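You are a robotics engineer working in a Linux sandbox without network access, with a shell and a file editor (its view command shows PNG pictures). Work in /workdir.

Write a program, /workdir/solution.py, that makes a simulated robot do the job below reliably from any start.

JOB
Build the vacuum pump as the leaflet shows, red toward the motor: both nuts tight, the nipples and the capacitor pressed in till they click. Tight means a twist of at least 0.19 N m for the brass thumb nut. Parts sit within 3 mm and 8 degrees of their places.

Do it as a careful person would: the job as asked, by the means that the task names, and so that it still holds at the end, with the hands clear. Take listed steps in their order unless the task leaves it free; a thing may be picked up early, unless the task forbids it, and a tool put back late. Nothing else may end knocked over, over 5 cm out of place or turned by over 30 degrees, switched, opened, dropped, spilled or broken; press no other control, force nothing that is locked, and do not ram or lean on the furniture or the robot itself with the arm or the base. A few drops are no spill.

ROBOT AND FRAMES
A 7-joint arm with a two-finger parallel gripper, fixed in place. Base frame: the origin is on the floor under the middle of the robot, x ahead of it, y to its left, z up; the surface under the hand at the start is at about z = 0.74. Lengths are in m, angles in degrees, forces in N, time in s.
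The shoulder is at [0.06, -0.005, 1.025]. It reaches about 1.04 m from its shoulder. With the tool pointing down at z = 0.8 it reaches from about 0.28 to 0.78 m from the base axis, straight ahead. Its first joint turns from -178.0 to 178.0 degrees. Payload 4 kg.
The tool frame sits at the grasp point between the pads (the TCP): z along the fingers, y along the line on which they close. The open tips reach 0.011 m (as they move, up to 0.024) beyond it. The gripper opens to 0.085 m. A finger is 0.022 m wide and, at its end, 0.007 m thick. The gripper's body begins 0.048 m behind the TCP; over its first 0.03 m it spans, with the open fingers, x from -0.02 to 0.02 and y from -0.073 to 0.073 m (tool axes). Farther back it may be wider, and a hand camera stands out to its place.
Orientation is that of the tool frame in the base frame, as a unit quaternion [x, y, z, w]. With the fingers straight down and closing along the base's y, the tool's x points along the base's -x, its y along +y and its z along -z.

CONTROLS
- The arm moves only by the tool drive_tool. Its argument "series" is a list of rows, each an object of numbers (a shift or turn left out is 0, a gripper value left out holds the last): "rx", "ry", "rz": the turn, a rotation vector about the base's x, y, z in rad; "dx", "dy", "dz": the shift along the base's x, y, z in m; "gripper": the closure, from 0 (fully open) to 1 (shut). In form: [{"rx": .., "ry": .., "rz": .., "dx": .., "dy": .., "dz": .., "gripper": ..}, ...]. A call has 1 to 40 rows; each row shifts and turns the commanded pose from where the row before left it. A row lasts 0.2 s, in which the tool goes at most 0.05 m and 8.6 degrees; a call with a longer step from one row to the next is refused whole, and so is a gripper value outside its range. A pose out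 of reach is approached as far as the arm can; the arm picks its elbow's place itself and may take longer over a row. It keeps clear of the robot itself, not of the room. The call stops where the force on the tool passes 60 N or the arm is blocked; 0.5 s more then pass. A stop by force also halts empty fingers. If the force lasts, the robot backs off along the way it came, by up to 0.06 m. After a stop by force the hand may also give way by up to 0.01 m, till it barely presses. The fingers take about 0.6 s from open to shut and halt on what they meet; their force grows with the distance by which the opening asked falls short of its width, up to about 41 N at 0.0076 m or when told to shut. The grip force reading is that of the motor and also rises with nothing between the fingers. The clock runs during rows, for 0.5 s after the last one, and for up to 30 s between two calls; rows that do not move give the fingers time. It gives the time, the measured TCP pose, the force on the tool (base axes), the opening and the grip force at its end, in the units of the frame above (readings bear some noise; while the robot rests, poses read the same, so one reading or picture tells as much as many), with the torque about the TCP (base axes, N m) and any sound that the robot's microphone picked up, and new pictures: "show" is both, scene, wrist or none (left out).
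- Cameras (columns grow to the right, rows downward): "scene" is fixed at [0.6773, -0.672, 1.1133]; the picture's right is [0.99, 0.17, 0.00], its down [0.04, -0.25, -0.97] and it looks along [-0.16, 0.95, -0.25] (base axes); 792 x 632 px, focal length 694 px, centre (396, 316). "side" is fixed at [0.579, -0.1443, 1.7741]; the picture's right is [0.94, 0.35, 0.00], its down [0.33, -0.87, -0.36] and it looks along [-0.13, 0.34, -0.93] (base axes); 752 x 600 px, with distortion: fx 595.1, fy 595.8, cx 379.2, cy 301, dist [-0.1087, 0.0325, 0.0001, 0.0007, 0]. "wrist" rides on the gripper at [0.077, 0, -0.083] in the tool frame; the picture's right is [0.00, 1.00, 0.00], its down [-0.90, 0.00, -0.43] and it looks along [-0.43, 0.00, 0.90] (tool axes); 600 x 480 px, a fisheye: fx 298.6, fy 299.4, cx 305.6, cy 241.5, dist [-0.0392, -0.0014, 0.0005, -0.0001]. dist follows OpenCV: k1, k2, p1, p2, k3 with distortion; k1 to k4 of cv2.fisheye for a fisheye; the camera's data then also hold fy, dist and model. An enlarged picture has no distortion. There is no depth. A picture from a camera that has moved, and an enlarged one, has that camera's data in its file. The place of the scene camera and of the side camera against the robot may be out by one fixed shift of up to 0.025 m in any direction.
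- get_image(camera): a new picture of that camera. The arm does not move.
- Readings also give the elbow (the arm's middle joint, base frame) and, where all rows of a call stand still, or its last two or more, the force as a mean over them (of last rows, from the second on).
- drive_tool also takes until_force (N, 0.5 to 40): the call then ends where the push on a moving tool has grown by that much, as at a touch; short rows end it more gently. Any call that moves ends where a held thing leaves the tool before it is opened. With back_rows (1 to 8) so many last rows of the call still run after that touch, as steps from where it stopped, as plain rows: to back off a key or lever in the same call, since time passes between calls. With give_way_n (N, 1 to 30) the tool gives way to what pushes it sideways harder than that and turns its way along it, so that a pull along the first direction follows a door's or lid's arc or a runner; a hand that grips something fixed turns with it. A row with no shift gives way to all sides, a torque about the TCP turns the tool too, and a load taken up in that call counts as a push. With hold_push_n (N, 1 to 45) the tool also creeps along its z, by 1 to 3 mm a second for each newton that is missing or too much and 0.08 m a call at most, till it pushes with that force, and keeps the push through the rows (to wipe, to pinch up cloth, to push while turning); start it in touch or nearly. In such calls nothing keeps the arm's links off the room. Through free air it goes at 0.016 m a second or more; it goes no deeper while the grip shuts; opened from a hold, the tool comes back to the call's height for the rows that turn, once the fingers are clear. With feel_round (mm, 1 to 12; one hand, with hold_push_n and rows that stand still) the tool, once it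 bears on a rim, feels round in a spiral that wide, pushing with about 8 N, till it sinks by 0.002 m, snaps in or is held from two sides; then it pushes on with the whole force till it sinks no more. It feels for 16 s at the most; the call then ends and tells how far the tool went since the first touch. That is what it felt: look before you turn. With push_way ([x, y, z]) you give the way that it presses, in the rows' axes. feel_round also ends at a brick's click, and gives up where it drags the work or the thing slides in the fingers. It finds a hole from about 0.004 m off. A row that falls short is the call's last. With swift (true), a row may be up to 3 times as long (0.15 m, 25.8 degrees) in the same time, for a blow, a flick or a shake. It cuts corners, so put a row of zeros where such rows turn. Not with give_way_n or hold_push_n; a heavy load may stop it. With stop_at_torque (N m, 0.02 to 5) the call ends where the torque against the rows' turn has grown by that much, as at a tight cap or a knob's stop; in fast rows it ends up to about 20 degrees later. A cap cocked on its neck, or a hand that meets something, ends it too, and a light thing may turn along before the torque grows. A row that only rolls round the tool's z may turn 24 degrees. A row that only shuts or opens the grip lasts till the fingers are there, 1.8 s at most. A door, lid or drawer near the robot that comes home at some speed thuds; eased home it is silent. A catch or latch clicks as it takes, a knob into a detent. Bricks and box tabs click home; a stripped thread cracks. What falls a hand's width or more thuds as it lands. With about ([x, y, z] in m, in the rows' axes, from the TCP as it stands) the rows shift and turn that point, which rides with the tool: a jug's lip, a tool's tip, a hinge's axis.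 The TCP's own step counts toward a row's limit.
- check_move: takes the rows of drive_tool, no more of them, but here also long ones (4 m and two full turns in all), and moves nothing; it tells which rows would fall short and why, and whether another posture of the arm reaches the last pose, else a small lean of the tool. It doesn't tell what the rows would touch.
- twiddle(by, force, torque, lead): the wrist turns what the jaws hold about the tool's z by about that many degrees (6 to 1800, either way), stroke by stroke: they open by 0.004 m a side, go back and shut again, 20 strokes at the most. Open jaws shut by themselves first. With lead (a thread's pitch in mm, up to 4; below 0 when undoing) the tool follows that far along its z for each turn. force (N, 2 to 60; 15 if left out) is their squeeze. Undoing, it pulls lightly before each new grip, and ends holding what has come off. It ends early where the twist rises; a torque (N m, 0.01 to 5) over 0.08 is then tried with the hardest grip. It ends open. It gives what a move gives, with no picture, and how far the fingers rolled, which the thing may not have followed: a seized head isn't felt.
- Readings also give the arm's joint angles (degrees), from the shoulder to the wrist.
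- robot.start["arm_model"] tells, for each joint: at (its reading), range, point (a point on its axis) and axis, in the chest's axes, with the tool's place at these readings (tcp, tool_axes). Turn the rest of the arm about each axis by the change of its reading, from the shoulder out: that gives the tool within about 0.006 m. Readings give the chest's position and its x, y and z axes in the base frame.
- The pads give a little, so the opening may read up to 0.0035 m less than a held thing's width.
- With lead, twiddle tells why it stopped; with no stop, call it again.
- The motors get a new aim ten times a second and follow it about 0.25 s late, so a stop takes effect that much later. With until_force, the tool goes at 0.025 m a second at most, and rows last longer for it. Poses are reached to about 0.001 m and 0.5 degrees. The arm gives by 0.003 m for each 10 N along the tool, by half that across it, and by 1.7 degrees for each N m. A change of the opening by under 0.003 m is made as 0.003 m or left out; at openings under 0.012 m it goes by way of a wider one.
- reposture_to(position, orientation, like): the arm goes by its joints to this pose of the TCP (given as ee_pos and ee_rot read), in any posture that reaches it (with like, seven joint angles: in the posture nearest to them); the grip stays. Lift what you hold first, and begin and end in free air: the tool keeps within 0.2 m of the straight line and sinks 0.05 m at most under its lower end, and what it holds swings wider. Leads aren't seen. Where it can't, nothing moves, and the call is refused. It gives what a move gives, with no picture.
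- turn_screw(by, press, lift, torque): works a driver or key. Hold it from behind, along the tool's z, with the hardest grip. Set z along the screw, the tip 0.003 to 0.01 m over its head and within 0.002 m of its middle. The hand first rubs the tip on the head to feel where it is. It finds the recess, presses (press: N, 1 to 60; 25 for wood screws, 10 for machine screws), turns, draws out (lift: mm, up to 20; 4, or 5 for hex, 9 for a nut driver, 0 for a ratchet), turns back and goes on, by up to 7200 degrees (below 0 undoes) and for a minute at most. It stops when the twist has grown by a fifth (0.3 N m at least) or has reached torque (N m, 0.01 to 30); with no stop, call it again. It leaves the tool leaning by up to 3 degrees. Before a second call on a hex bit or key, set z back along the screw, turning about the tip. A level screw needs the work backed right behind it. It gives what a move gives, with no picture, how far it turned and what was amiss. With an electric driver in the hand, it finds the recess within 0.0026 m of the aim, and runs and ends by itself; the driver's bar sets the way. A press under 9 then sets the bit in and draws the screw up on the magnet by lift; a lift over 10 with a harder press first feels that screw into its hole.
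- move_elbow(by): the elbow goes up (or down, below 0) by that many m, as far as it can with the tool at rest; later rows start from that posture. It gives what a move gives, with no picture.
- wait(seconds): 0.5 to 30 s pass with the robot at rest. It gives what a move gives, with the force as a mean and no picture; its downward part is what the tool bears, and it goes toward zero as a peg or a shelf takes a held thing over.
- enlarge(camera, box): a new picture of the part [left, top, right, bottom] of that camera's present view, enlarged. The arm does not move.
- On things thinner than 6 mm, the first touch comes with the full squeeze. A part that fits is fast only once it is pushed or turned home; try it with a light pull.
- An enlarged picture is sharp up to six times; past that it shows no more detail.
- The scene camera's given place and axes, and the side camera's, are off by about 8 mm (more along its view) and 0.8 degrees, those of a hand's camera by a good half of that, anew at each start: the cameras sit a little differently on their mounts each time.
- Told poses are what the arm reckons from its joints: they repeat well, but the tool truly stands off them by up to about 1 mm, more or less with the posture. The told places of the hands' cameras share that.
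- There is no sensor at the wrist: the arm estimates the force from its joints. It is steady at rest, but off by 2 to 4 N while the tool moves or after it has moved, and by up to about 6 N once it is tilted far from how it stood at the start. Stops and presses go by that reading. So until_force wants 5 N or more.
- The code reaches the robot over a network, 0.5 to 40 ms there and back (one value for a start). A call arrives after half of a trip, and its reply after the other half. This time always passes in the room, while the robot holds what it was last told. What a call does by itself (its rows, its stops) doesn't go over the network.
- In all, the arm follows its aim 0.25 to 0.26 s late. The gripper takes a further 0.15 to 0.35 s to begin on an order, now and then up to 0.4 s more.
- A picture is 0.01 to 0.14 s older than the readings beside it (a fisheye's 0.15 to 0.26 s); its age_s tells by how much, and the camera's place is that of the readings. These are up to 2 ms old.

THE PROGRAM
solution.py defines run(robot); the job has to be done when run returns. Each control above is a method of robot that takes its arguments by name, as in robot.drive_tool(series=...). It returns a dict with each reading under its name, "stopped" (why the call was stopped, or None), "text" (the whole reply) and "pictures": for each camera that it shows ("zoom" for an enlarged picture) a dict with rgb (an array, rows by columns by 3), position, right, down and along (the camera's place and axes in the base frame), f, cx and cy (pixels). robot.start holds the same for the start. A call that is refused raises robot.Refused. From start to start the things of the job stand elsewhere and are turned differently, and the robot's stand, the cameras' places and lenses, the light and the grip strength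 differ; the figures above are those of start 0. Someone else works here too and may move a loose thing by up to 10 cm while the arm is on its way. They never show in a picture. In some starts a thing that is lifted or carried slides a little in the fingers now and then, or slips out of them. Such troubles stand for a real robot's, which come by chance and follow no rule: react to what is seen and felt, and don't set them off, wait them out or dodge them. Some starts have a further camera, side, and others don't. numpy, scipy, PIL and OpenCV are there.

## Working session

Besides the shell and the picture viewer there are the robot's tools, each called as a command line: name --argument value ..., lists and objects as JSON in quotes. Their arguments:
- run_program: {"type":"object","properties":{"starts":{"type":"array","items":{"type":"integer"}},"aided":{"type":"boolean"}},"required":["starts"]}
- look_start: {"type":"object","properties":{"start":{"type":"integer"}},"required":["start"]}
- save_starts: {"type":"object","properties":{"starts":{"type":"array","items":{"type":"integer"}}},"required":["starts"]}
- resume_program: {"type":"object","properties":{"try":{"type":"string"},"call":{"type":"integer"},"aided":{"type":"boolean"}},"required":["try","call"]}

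Start 0 reads:
clock: 0.0
ee_pos: [0.4286, 0.167, 1.0706]
ee_rot: [0.0, 1.0, 0.0, 0.0]
ft_force: [0.0, 0.0, 0.0]
ft_torque: [0.0, 0.0, 0.0]
finger_gap: 0.0851
finger_force: 0.0
joint angles: [0.0, 15.7, -32.3, 86.1, 8.5, 80.6, 147.3]
elbow: [0.1711, -0.006, 1.4309]
chest position: [-0.0, 0.0001, 1.0247]
chest axes: [[1.0, 0.0, 0.0], [0.0, 1.0, 0.0], [0.0, 0.0, 1.0]]
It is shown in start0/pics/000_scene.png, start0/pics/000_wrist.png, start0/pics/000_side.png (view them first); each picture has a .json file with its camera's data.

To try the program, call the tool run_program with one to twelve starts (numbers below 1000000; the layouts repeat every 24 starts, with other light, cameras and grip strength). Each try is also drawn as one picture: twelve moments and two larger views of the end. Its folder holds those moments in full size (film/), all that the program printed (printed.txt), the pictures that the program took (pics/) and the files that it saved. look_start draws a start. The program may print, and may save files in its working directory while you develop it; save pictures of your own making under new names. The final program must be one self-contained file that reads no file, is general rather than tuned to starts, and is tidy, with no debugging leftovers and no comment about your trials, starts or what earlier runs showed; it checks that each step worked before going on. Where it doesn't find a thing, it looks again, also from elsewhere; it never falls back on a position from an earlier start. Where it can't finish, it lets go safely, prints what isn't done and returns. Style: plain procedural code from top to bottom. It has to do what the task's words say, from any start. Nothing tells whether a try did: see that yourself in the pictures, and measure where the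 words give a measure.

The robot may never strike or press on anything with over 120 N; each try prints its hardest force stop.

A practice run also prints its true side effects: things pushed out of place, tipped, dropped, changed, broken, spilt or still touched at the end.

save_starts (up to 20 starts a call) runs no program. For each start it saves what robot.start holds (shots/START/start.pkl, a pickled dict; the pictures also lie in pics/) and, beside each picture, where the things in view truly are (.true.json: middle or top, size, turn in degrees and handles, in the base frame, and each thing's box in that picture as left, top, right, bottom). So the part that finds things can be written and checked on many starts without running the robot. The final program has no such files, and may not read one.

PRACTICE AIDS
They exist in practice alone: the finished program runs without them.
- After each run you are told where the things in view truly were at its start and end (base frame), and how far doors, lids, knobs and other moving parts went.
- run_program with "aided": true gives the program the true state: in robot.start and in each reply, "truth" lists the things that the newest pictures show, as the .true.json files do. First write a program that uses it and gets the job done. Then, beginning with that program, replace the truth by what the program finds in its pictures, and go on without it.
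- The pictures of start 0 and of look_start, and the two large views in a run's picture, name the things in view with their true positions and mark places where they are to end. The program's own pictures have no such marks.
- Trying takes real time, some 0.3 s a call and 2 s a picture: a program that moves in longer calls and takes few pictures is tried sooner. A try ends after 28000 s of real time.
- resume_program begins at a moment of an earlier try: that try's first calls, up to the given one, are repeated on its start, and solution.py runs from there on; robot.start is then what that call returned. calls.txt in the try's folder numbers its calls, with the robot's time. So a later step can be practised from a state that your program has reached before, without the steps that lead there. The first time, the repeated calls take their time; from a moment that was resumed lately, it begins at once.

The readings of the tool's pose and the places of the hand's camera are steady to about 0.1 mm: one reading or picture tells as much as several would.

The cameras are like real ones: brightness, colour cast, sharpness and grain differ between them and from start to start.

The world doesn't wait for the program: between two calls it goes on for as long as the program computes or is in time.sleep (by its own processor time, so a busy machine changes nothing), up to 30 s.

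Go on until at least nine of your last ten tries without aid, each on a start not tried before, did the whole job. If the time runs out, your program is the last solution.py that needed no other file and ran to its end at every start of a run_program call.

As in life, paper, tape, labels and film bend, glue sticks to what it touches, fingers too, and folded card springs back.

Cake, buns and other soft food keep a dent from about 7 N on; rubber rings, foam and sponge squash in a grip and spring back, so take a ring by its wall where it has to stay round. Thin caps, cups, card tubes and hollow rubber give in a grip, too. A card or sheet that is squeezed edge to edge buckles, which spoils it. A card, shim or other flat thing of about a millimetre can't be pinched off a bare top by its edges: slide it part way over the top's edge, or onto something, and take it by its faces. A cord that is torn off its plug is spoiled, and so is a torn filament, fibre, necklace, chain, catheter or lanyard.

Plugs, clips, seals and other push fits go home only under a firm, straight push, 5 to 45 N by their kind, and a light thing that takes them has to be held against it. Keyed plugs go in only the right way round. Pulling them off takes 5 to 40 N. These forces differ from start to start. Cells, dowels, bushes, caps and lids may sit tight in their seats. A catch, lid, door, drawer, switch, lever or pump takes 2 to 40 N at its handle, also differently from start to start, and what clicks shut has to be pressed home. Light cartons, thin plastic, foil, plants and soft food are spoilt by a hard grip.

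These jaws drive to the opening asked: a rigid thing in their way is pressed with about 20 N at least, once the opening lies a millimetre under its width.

```bash
cd /workdir && ls -laR . | head -60 && cat start0/pics/*.json; nproc; python3 -c "import cv2,scipy,numpy; print(cv2.__version__,scipy.__version__,numpy.__version__)"
```

```text
.:
total 16
drwxr-xr-x  4 agent agent 4096 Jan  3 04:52 .
drwxr-xr-x 22 root  root  4096 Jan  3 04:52 ..
drwxr-xr-x  2 agent agent 4096 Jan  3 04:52 pics
drwxr-xr-x  3 agent agent 4096 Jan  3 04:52 start0

./pics:
total 8
drwxr-xr-x 2 agent agent 4096 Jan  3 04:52 .
drwxr-xr-x 4 agent agent 4096 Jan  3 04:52 ..

./start0:
total 12
drwxr-xr-x 3 agent agent 4096 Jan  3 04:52 .
drwxr-xr-x 4 agent agent 4096 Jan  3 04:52 ..
drwxr-xr-x 2 agent agent 4096 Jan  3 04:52 pics

./start0/pics:
total 1788
drwxr-xr-x 2 agent agent   4096 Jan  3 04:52 .
drwxr-xr-x 3 agent agent   4096 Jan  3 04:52 ..
-rw-r--r-- 1 agent agent    195 Jan  1  1970 000_scene.json
-rw-r--r-- 1 agent agent 786731 Jan  1  1970 000_scene.png
-rw-r--r-- 1 agent agent    275 Jan  1  1970 000_side.json
-rw-r--r-- 1 agent agent 633860 Jan  1  1970 000_side.png
-rw-r--r-- 1 agent agent    274 Jan  1  1970 000_wrist.json
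-rw-r--r-- 1 agent agent 383844 Jan  1  1970 000_wrist.png
{"position": [0.6773, -0.672, 1.1133], "right": [0.9856, 0.169, 0.0], "down": [0.043, -0.2505, -0.9672], "along": [-0.1635, 0.9532, -0.2542], "f": 694.4, "cx": 396.0, "cy": 316.0, "age_s": 0.138}{"position": [0.579, -0.1443, 1.7741], "right": [0.9367, 0.3501, 0.0], "down": [0.3268, -0.8742, -0.3592], "along": [-0.1258, 0.3365, -0.9332], "f": 595.1, "cx": 379.2, "cy": 301.0, "fy": 595.8, "dist": [-0.1087, 0.0325, 0.0001, 0.0007, 0], "model": "radial", "age_s": 0.115}{"position": [0.3522, 0.1679, 1.1536], "right": [-0.0001, 1.0, 0.0007], "down": [0.9031, -0.0002, 0.4296], "along": [0.4296, 0.0007, -0.9031], "f": 298.6, "cx": 305.6, "cy": 241.5, "fy": 299.4, "dist": [-0.0392, -0.0014, 0.0005, -0.0001], "model": "fisheye", "age_s": 0.204}2
4.12.0 1.16.1 2.3.5
```

View /workdir/start0/pics/000_scene.png

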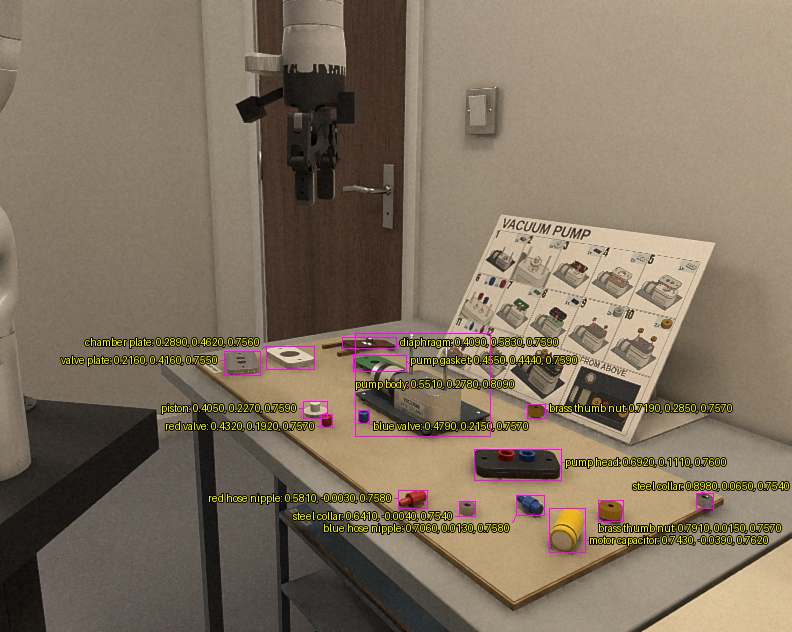

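View /workdir/start0/pics/000_wrist.png

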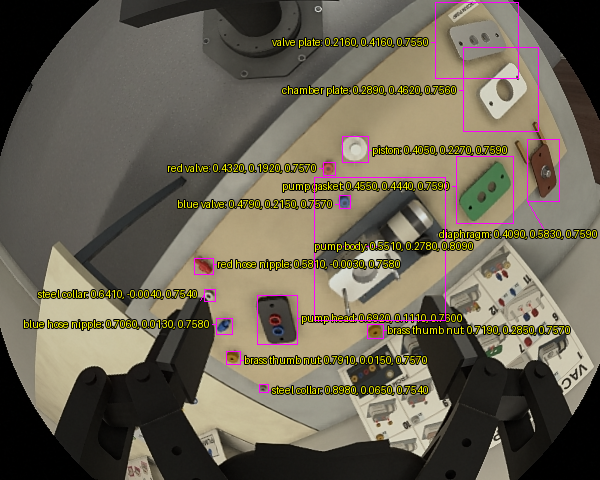

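View /workdir/start0/pics/000_side.png

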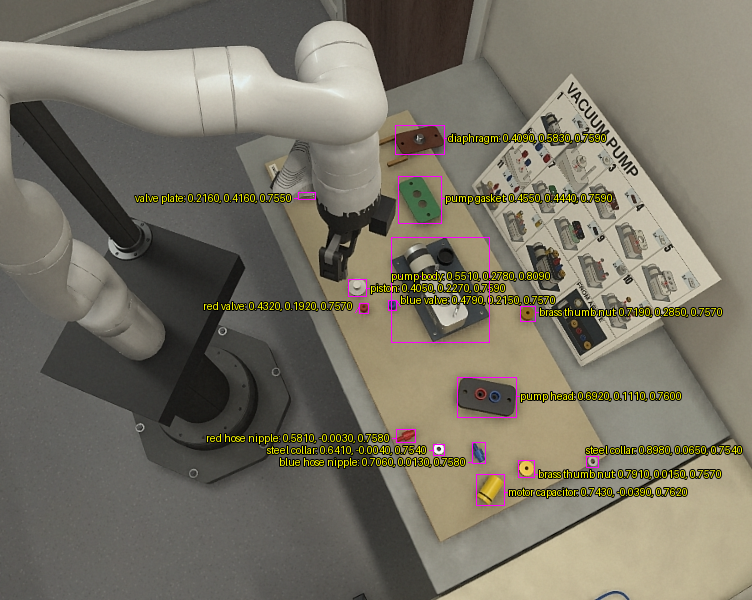

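save_starts --starts '[0,1,2,3,4,5,6,7,8,9,10,11]'

```text
shots/0: start.pkl, pics/000_scene.true.json, pics/000_wrist.true.json, pics/000_side.true.json
shots/1: start.pkl, pics/000_scene.true.json, pics/000_wrist.true.json, pics/000_side.true.json
shots/2: start.pkl, pics/000_scene.true.json, pics/000_wrist.true.json, pics/000_side.true.json
shots/3: start.pkl, pics/000_scene.true.json, pics/000_wrist.true.json, pics/000_side.true.json
shots/4: start.pkl, pics/000_scene.true.json, pics/000_wrist.true.json, pics/000_side.true.json
shots/5: start.pkl, pics/000_scene.true.json, pics/000_wrist.true.json, pics/000_side.true.json
shots/6: start.pkl, pics/000_scene.true.json, pics/000_wrist.true.json, pics/000_side.true.json
shots/7: start.pkl, pics/000_scene.true.json, pics/000_wrist.true.json, pics/000_side.true.json
shots/8: start.pkl, pics/000_scene.true.json, pics/000_wrist.true.json, pics/000_side.true.json
shots/9: start.pkl, pics/000_scene.true.json, pics/000_wrist.true.json, pics/000_side.true.json
shots/10: start.pkl, pics/000_scene.true.json, pics/000_wrist.true.json, pics/000_side.true.json
shots/11: start.pkl, pics/000_scene.true.json, pics/000_wrist.true.json, pics/000_side.true.json
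```

```bash
cd /workdir && cat > solution.py <<'E'
import numpy as np
from PIL import Image
def run(robot):
    print({k:v for k,v in robot.start.items() if k!='pictures'})
    for n,(c,b) in enumerate([('scene',[440,205,720,445]),('scene',[470,220,600,330]),('scene',[580,235,710,345]),('scene',[440,300,570,410]),('scene',[540,320,680,440]),('side',[465,70,725,370]),('scene',[350,325,495,440]),('side',[380,230,500,345])]):
        r=robot.enlarge(camera=c,box=b)
        print(r['text'])
        Image.fromarray(r['pictures']['zoom']['rgb']).save(f'z{n}.png')
E
```

```text
(no output)
```

run_program --starts '[0]' --aided true

```text
start 0: the program ran to its end; ended at 2 s after 8 calls; force stops 0; side effects: none; picture: runs/002_start0/film.png
truly, at the start (base frame, m): piston middle [0.405, 0.227, 0.759], turned -62.0 degrees; diaphragm middle [0.409, 0.583, 0.759], turned -138.0 degrees; chamber plate middle [0.289, 0.462, 0.756], turned -45.0 degrees; valve plate middle [0.216, 0.416, 0.755], turned 116.0 degrees; red valve middle [0.432, 0.192, 0.757], turned 124.0 degrees; blue valve middle [0.479, 0.215, 0.757], turned 78.0 degrees; pump gasket middle [0.455, 0.444, 0.759], turned -45.0 degrees; pump head middle [0.692, 0.111, 0.76], turned 9.0 degrees; steel collar middle [0.898, 0.065, 0.754], turned -12.0 degrees; steel collar middle [0.641, -0.004, 0.754], turned -72.0 degrees; brass thumb nut middle [0.719, 0.285, 0.757], turned -157.0 degrees; brass thumb nut middle [0.791, 0.015, 0.757], turned 111.0 degrees; red hose nipple middle [0.581, -0.003, 0.758], turned 46.0 degrees; blue hose nipple middle [0.706, 0.013, 0.758], turned -42.0 degrees; motor capacitor middle [0.743, -0.039, 0.762], turned 70.0 degrees; pump body middle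 [0.551, 0.278, 0.809], turned -45.0 degrees
truly, at the end (base frame, m): piston middle [0.405, 0.227, 0.759], turned -62.0 degrees; diaphragm middle [0.409, 0.583, 0.759], turned -138.0 degrees; chamber plate middle [0.289, 0.462, 0.756], turned -45.0 degrees; valve plate middle [0.216, 0.416, 0.755], turned 116.0 degrees; red valve middle [0.432, 0.192, 0.757], turned 124.0 degrees; blue valve middle [0.479, 0.215, 0.757], turned 78.0 degrees; pump gasket middle [0.455, 0.444, 0.759], turned -45.0 degrees; pump head middle [0.692, 0.111, 0.76], turned 9.0 degrees; steel collar middle [0.898, 0.065, 0.754], turned -12.0 degrees; steel collar middle [0.641, -0.004, 0.754], turned -72.0 degrees; brass thumb nut middle [0.719, 0.285, 0.757], turned -157.0 degrees; brass thumb nut middle [0.791, 0.015, 0.757], turned 111.0 degrees; red hose nipple middle [0.581, -0.003, 0.758], turned 46.0 degrees; blue hose nipple middle [0.706, 0.013, 0.758], turned -42.0 degrees; motor capacitor middle [0.743, -0.039, 0.762], turned 70.0 degrees; pump body middle [0.551, 0.278, 0.809], turned -45.0 degrees
.759], 'size': [0.1, 0.054, 0.002], 'yaw': -45.0, 'tilt': 0, 'foot_top_z': [0.758, 0.76]}, {'name': 'pump head', 'centre': [0.692, 0.111, 0.76], 'size': [0.1, 0.054, 0.021], 'yaw': 9.0, 'tilt': 0, 'foot_top_z': [0.75, 0.771]}, {'name': 'steel collar', 'centre': [0.898, 0.065, 0.754], 'size': [0.017, 0.017, 0.009], 'yaw': -12.0, 'tilt': 0, 'foot_top_z': [0.75, 0.759]}, {'name': 'steel collar', 'centre': [0.641, -0.004, 0.754], 'size': [0.017, 0.017, 0.009], 'yaw': -72.0, 'tilt': 0, 'foot_top_z': [0.75, 0.759]}, {'name': 'brass thumb nut', 'centre': [0.719, 0.285, 0.757], 'size': [0.025, 0.024, 0.014], 'yaw': -157.0, 'tilt': 0, 'foot_top_z': [0.75, 0.764]}, {'name': 'brass thumb nut',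 'centre': [0.791, 0.015, 0.757], 'size': [0.025, 0.024, 0.014], 'yaw': 111.0, 'tilt': 0, 'foot_top_z': [0.75, 0.764]}, {'name': 'red hose nipple', 'centre': [0.581, -0.003, 0.758], 'size': [0.016, 0.016, 0.033], 'yaw': 46.0, 'tilt': 90, 'foot_top_z': [0.75, 0.766]}, {'name': 'blue hose nipple', 'centre': [0.706, 0.013, 0.758], 'size': [0.016, 0.016, 0.033], 'yaw': -42.0, 'tilt': 90, 'foot_top_z': [0.75, 0.766]}, {'name': 'motor capacitor', 'centre': [0.743, -0.039, 0.762], 'size': [0.025, 0.025, 0.045], 'yaw': 70.0, 'tilt': 90, 'foot_top_z': [0.75, 0.775]}, {'name': 'pump body', 'centre': [0.551, 0.278, 0.809], 'size': [0.178, 0.118, 0.118], 'yaw': -45.0, 'tilt': 0, 'foot_top_z': [0.75, 0.868]}], 'arm_model': {'at': [0.03, 15.75, -32.28, 86.1, 8.46, 80.58, 147.27], 'range': [[-175.0, 175.0], [-126.0, 126.0], [-175.0, 175.0], [2.0, 145.0], [-175.0, 175.0], [-117.0, 117.0], [-175.0, 175.0]], 'point': [[0.06, 0.0, -0.1284], [0.06, -0.0054, 0.0], [0.1171, -0.0117, 0.2025], [0.1709, -0.0063, 0.4059], [0.3406, 0.1102, 0.3728], [0.4285, 0.1669, 0.3555], [0.4284, 0.167, 0.188]], 'axis': [[0.0, 0.0, 1.0], [-0.0005, 1.0, 0.0], [-0.2714, -0.0001, -0.9625], [-0.5145, 0.8452, 0.145], [-0.83, -0.5333, 0.1634], [-0.5406, 0.8413, -0.0002], [-0.0003, 0.0, 1.0]], 'slides': [False, False, False, False, False, False, False], 'tcp': [0.4285, 0.167, 0.046], 'tool_axes': [[-1.0, 0.0001, -0.0003], [0.0001, 1.0, 0.0], [0.0003, 0.0, -1.0]]}}
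2.63 times; it has an f, cx and cy of its own
5.75 times; it has an f, cx and cy of its own
5.75 times; it has an f, cx and cy of its own
5.75 times; it has an f, cx and cy of its own
5.27 times; it has an f, cx and cy of its own
1.91 times; it has an f, cx and cy of its own
5.46 times; it has an f, cx and cy of its own
5.19 times; it has an f, cx and cy of its own
```

```bash
cd /workdir && ls -R runs | head -50; cat runs/002_start0/printed.txt | head -c 5000; echo; cat shots/0/pics/000_scene.true.json
```

```text
runs:
002_start0

runs/002_start0:
calls.txt
film
film.png
pics
printed.txt
solution.py
z0.png
z1.png
z2.png
z3.png
z4.png
z5.png
z6.png
z7.png

runs/002_start0/film:
00_0s.png
01_0s.png
02_0s.png
03_0s.png
04_0s.png
05_0s.png
06_2s.png
07_2s.png
08_2s.png
09_2s.png
10_2s.png
11_2s.png

runs/002_start0/pics:
000_scene.json
000_scene.png
000_side.json
000_side.png
000_wrist.json
000_wrist.png
001_zoom.json
001_zoom.png
002_zoom.json
002_zoom.png
003_zoom.json
003_zoom.png
004_zoom.json
004_zoom.png
005_zoom.json
005_zoom.png
{'stopped': None, 'text': 'clock: 0.0\nee_pos: [0.4286, 0.167, 1.0706]\nee_rot: [0.0, 1.0, 0.0, 0.0]\nft_force: [0.0, 0.0, 0.0]\nft_torque: [0.0, 0.0, 0.0]\nfinger_gap: 0.0851\nfinger_force: 0.0\njoint angles: [0.0, 15.7, -32.3, 86.1, 8.5, 80.6, 147.3]\nelbow: [0.1711, -0.006, 1.4309]\nchest position: [-0.0, 0.0001, 1.0247]\nchest axes: [[1.0, 0.0, 0.0], [0.0, 1.0, 0.0], [0.0, 0.0, 1.0]]', 'clock': 0.0, 'ee_pos': [0.4286, 0.167, 1.0706], 'ee_rot': [0.0, 1.0, 0.0, 0.0], 'ft_force': [0.0, 0.0, 0.0], 'ft_torque': [0.0, 0.0, 0.0], 'finger_gap': 0.0851, 'finger_force': 0.0, 'joint angles': [0.0, 15.7, -32.3, 86.1, 8.5, 80.6, 147.3], 'elbow': [0.1711, -0.006, 1.4309], 'chest position': [-0.0, 0.0001, 1.0247], 'chest axes': [[1.0, 0.0, 0.0], [0.0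, 1.0, 0.0], [0.0, 0.0, 1.0]], 'truth': [{'name': 'piston', 'centre': [0.405, 0.227, 0.759], 'size': [0.034, 0.034, 0.018], 'yaw': -62.0, 'tilt': 0, 'foot_top_z': [0.75, 0.768]}, {'name': 'diaphragm', 'centre': [0.409, 0.583, 0.759], 'size': [0.1, 0.054, 0.014], 'yaw': -138.0, 'tilt': 8, 'foot_top_z': [0.745, 0.773]}, {'name': 'chamber plate', 'centre': [0.289, 0.462, 0.756], 'size': [0.1, 0.054, 0.012], 'yaw': -45.0, 'tilt': 0, 'foot_top_z': [0.75, 0.762]}, {'name': 'valve plate', 'centre': [0.216, 0.416, 0.755], 'size': [0.1, 0.054, 0.01], 'yaw': 116.0, 'tilt': 0, 'foot_top_z': [0.75, 0.76]}, {'name': 'red valve', 'centre': [0.432, 0.192, 0.757], 'size': [0.015, 0.015, 0.015], 'yaw': 124.0, 'tilt': 0, 'foot_top_z': [0.75, 0.765]}, {'name': 'blue valve', 'centre': [0.479, 0.215, 0.757], 'size': [0.015, 0.015, 0.015], 'yaw': 78.0, 'tilt': 0, 'foot_top_z': [0.75, 0.765]}, {'name': 'pump gasket', 'centre': [0.455, 0.444, 0.759], 'size': [0.1, 0.054, 0.002], 'yaw': -45.0, 'tilt': 0, 'foot_top_z': [0.758, 0.76]}, {'name': 'pump head', 'centre': [0.692, 0.111, 0.76], 'size': [0.1, 0.054, 0.021], 'yaw': 9.0, 'tilt': 0, 'foot_top_z': [0.75, 0.771]}, {'name': 'steel collar', 'centre': [0.898, 0.065, 0.754], 'size': [0.017, 0.017, 0.009], 'yaw': -12.0, 'tilt': 0, 'foot_top_z': [0.75, 0.759]}, {'name': 'steel collar', 'centre': [0.641, -0.004, 0.754], 'size': [0.017, 0.017, 0.009], 'yaw': -72.0, 'tilt': 0, 'foot_top_z': [0.75, 0.759]}, {'name': 'brass thumb nut', 'centre': [0.719, 0.285, 0.757], 'size': [0.025, 0.024, 0.014], 'yaw': -157.0, 'tilt': 0, 'foot_top_z': [0.75, 0.764]}, {'name': 'brass thumb nut', 'centre': [0.791, 0.015, 0.757], 'size': [0.025, 0.024, 0.014], 'yaw': 111.0, 'tilt': 0, 'foot_top_z': [0.75, 0.764]}, {'name': 'red hose nipple', 'centre': [0.581, -0.003, 0.758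], 'size': [0.016, 0.016, 0.033], 'yaw': 46.0, 'tilt': 90, 'foot_top_z': [0.75, 0.766]}, {'name': 'blue hose nipple', 'centre': [0.706, 0.013, 0.758], 'size': [0.016, 0.016, 0.033], 'yaw': -42.0, 'tilt': 90, 'foot_top_z': [0.75, 0.766]}, {'name': 'motor capacitor', 'centre': [0.743, -0.039, 0.762], 'size': [0.025, 0.025, 0.045], 'yaw': 70.0, 'tilt': 90, 'foot_top_z': [0.75, 0.775]}, {'name': 'pump body', 'centre': [0.551, 0.278, 0.809], 'size': [0.178, 0.118, 0.118], 'yaw': -45.0, 'tilt': 0, 'foot_top_z': [0.75, 0.868]}], 'arm_model': {'at': [0.03, 15.75, -32.28, 86.1, 8.46, 80.58, 147.27], 'range': [[-175.0, 175.0], [-126.0, 126.0], [-175.0, 175.0], [2.0, 145.0], [-175.0, 175.0], [-117.0, 117.0], [-175.0, 175.0]], 'point': [[0.06, 0.0, -0.1284], [0.06, -0.0054, 0.0], [0.1171, -0.0117, 0.2025], [0.1709, -0.0063, 0.4059], [0.3406, 0.1102, 0.3728], [0.4285, 0.1669, 0.3555], [0.4284, 0.167, 0.188]], 'axis': [[0.0, 0.0, 1.0], [-0.0005, 1.0, 0.0], [-0.2714, -0.0001, -0.9625], [-0.5145, 0.8452, 0.145], [-0.83, -0.5333, 0.1634], [-0.5406, 0.8413, -0.0002], [-0.0003, 0.0, 1.0]], 'slides': [False, False, False, False, False, False, False], 'tcp': [0.4285, 0.167, 0.046], 'tool_axes': [[-1.0, 0.0001, -0.0003], [0.0001, 1.0, 0.0], [0.0003, 0.0, -1.0]]}}
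2.63 times; it has an f, cx and cy of its own
5.75 times; it has an f, cx and cy of its own
5.75 times; it has an f, cx and cy of its own
5.75 times; it has an f, cx and cy of its own
5.27 times; it has an f, cx and cy of its own
1.91 times; it has an f, cx and cy of its own
5.46 times; it has an f, cx and cy of its own
5.19 times; it has an f, cx and cy of its own

{"time_s": 0.0, "things": [{"name": "piston", "centre": [0.405, 0.227, 0.759], "size": [0.034, 0.034, 0.018], "yaw": -62.0, "tilt": 0, "foot_top_z": [0.75, 0.768], "box": [303, 401, 327, 418]}, {"name": "diaphragm", "centre": [0.409, 0.583, 0.759], "size": [0.1, 0.054, 0.014], "yaw": -138.0, "tilt": 8, "foot_top_z": [0.745, 0.773], "box": [342, 337, 396, 348]}, {"name": "chamber plate", "centre": [0.289, 0.462, 0.756], "size": [0.1, 0.054, 0.012], "yaw": -45.0, "tilt": 0, "foot_top_z": [0.75, 0.762], "box": [266, 346, 314, 369]}, {"name": "valve plate", "centre": [0.216, 0.416, 0.755], "size": [0.1, 0.054, 0.01], "yaw": 116.0, "tilt": 0, "foot_top_z": [0.75, 0.76], "box": [224, 351, 260, 375]}, {"name": "red valve", "centre": [0.432, 0.192, 0.757], "size": [0.015, 0.015, 0.015], "yaw": 124.0, "tilt": 0, "foot_top_z": [0.75, 0.765], "box": [321, 414, 332, 427]}, {"name": "blue valve", "centre": [0.479, 0.215, 0.757], "size": [0.015, 0.015, 0.015], "yaw": 78.0, "tilt": 0, "foot_top_z": [0.75, 0.765], "box": [358, 410, 369, 423]}, {"name": "pump gasket", "centre": [0.455, 0.444, 0.759], "size": [0.1, 0.054, 0.002], "yaw": -45.0, "tilt": 0, "foot_top_z": [0.758, 0.76], "box": [353, 355, 406, 371]}, {"name": "pump head", "centre": [0.692, 0.111, 0.76], "size": [0.1, 0.054, 0.021], "yaw": 9.0, "tilt": 0, "foot_top_z": [0.75, 0.771], "box": [474, 449, 561, 480]}, {"name": "steel collar", "centre": [0.898, 0.065, 0.754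], "size": [0.017, 0.017, 0.009], "yaw": -12.0, "tilt": 0, "foot_top_z": [0.75, 0.759], "box": [696, 493, 713, 508]}, {"name": "steel collar", "centre": [0.641, -0.004, 0.754], "size": [0.017, 0.017, 0.009], "yaw": -72.0, "tilt": 0, "foot_top_z": [0.75, 0.759], "box": [459, 501, 475, 516]}, {"name": "brass thumb nut", "centre": [0.719, 0.285, 0.757], "size": [0.025, 0.024, 0.014], "yaw": -157.0, "tilt": 0, "foot_top_z": [0.75, 0.764], "box": [527, 404, 545, 418]}, {"name": "brass thumb nut", "centre": [0.791, 0.015, 0.757], "size": [0.025, 0.024, 0.014], "yaw": 111.0, "tilt": 0, "foot_top_z": [0.75, 0.764], "box": [598, 500, 623, 521]}, {"name": "red hose nipple", "centre": [0.581, -0.003, 0.758], "size": [0.016, 0.016, 0.033], "yaw": 46.0, "tilt": 90, "foot_top_z": [0.75, 0.766], "box": [398, 490, 427, 508]}, {"name": "blue hose nipple", "centre": [0.706, 0.013, 0.758], "size": [0.016, 0.016, 0.033], "yaw": -42.0, "tilt": 90, "foot_top_z": [0.75, 0.766], "box": [516, 495, 544, 515]}, {"name": "motor capacitor", "centre": [0.743, -0.039, 0.762], "size": [0.025, 0.025, 0.045], "yaw": 70.0, "tilt": 90, "foot_top_z": [0.75, 0.775], "box": [549, 508, 585, 552]}, {"name": "pump body", "centre": [0.551, 0.278, 0.809], "size": [0.178, 0.118, 0.118], "yaw": -45.0, "tilt": 0, "foot_top_z": [0.75, 0.868], "box": [355, 333, 490, 436]}]}
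```

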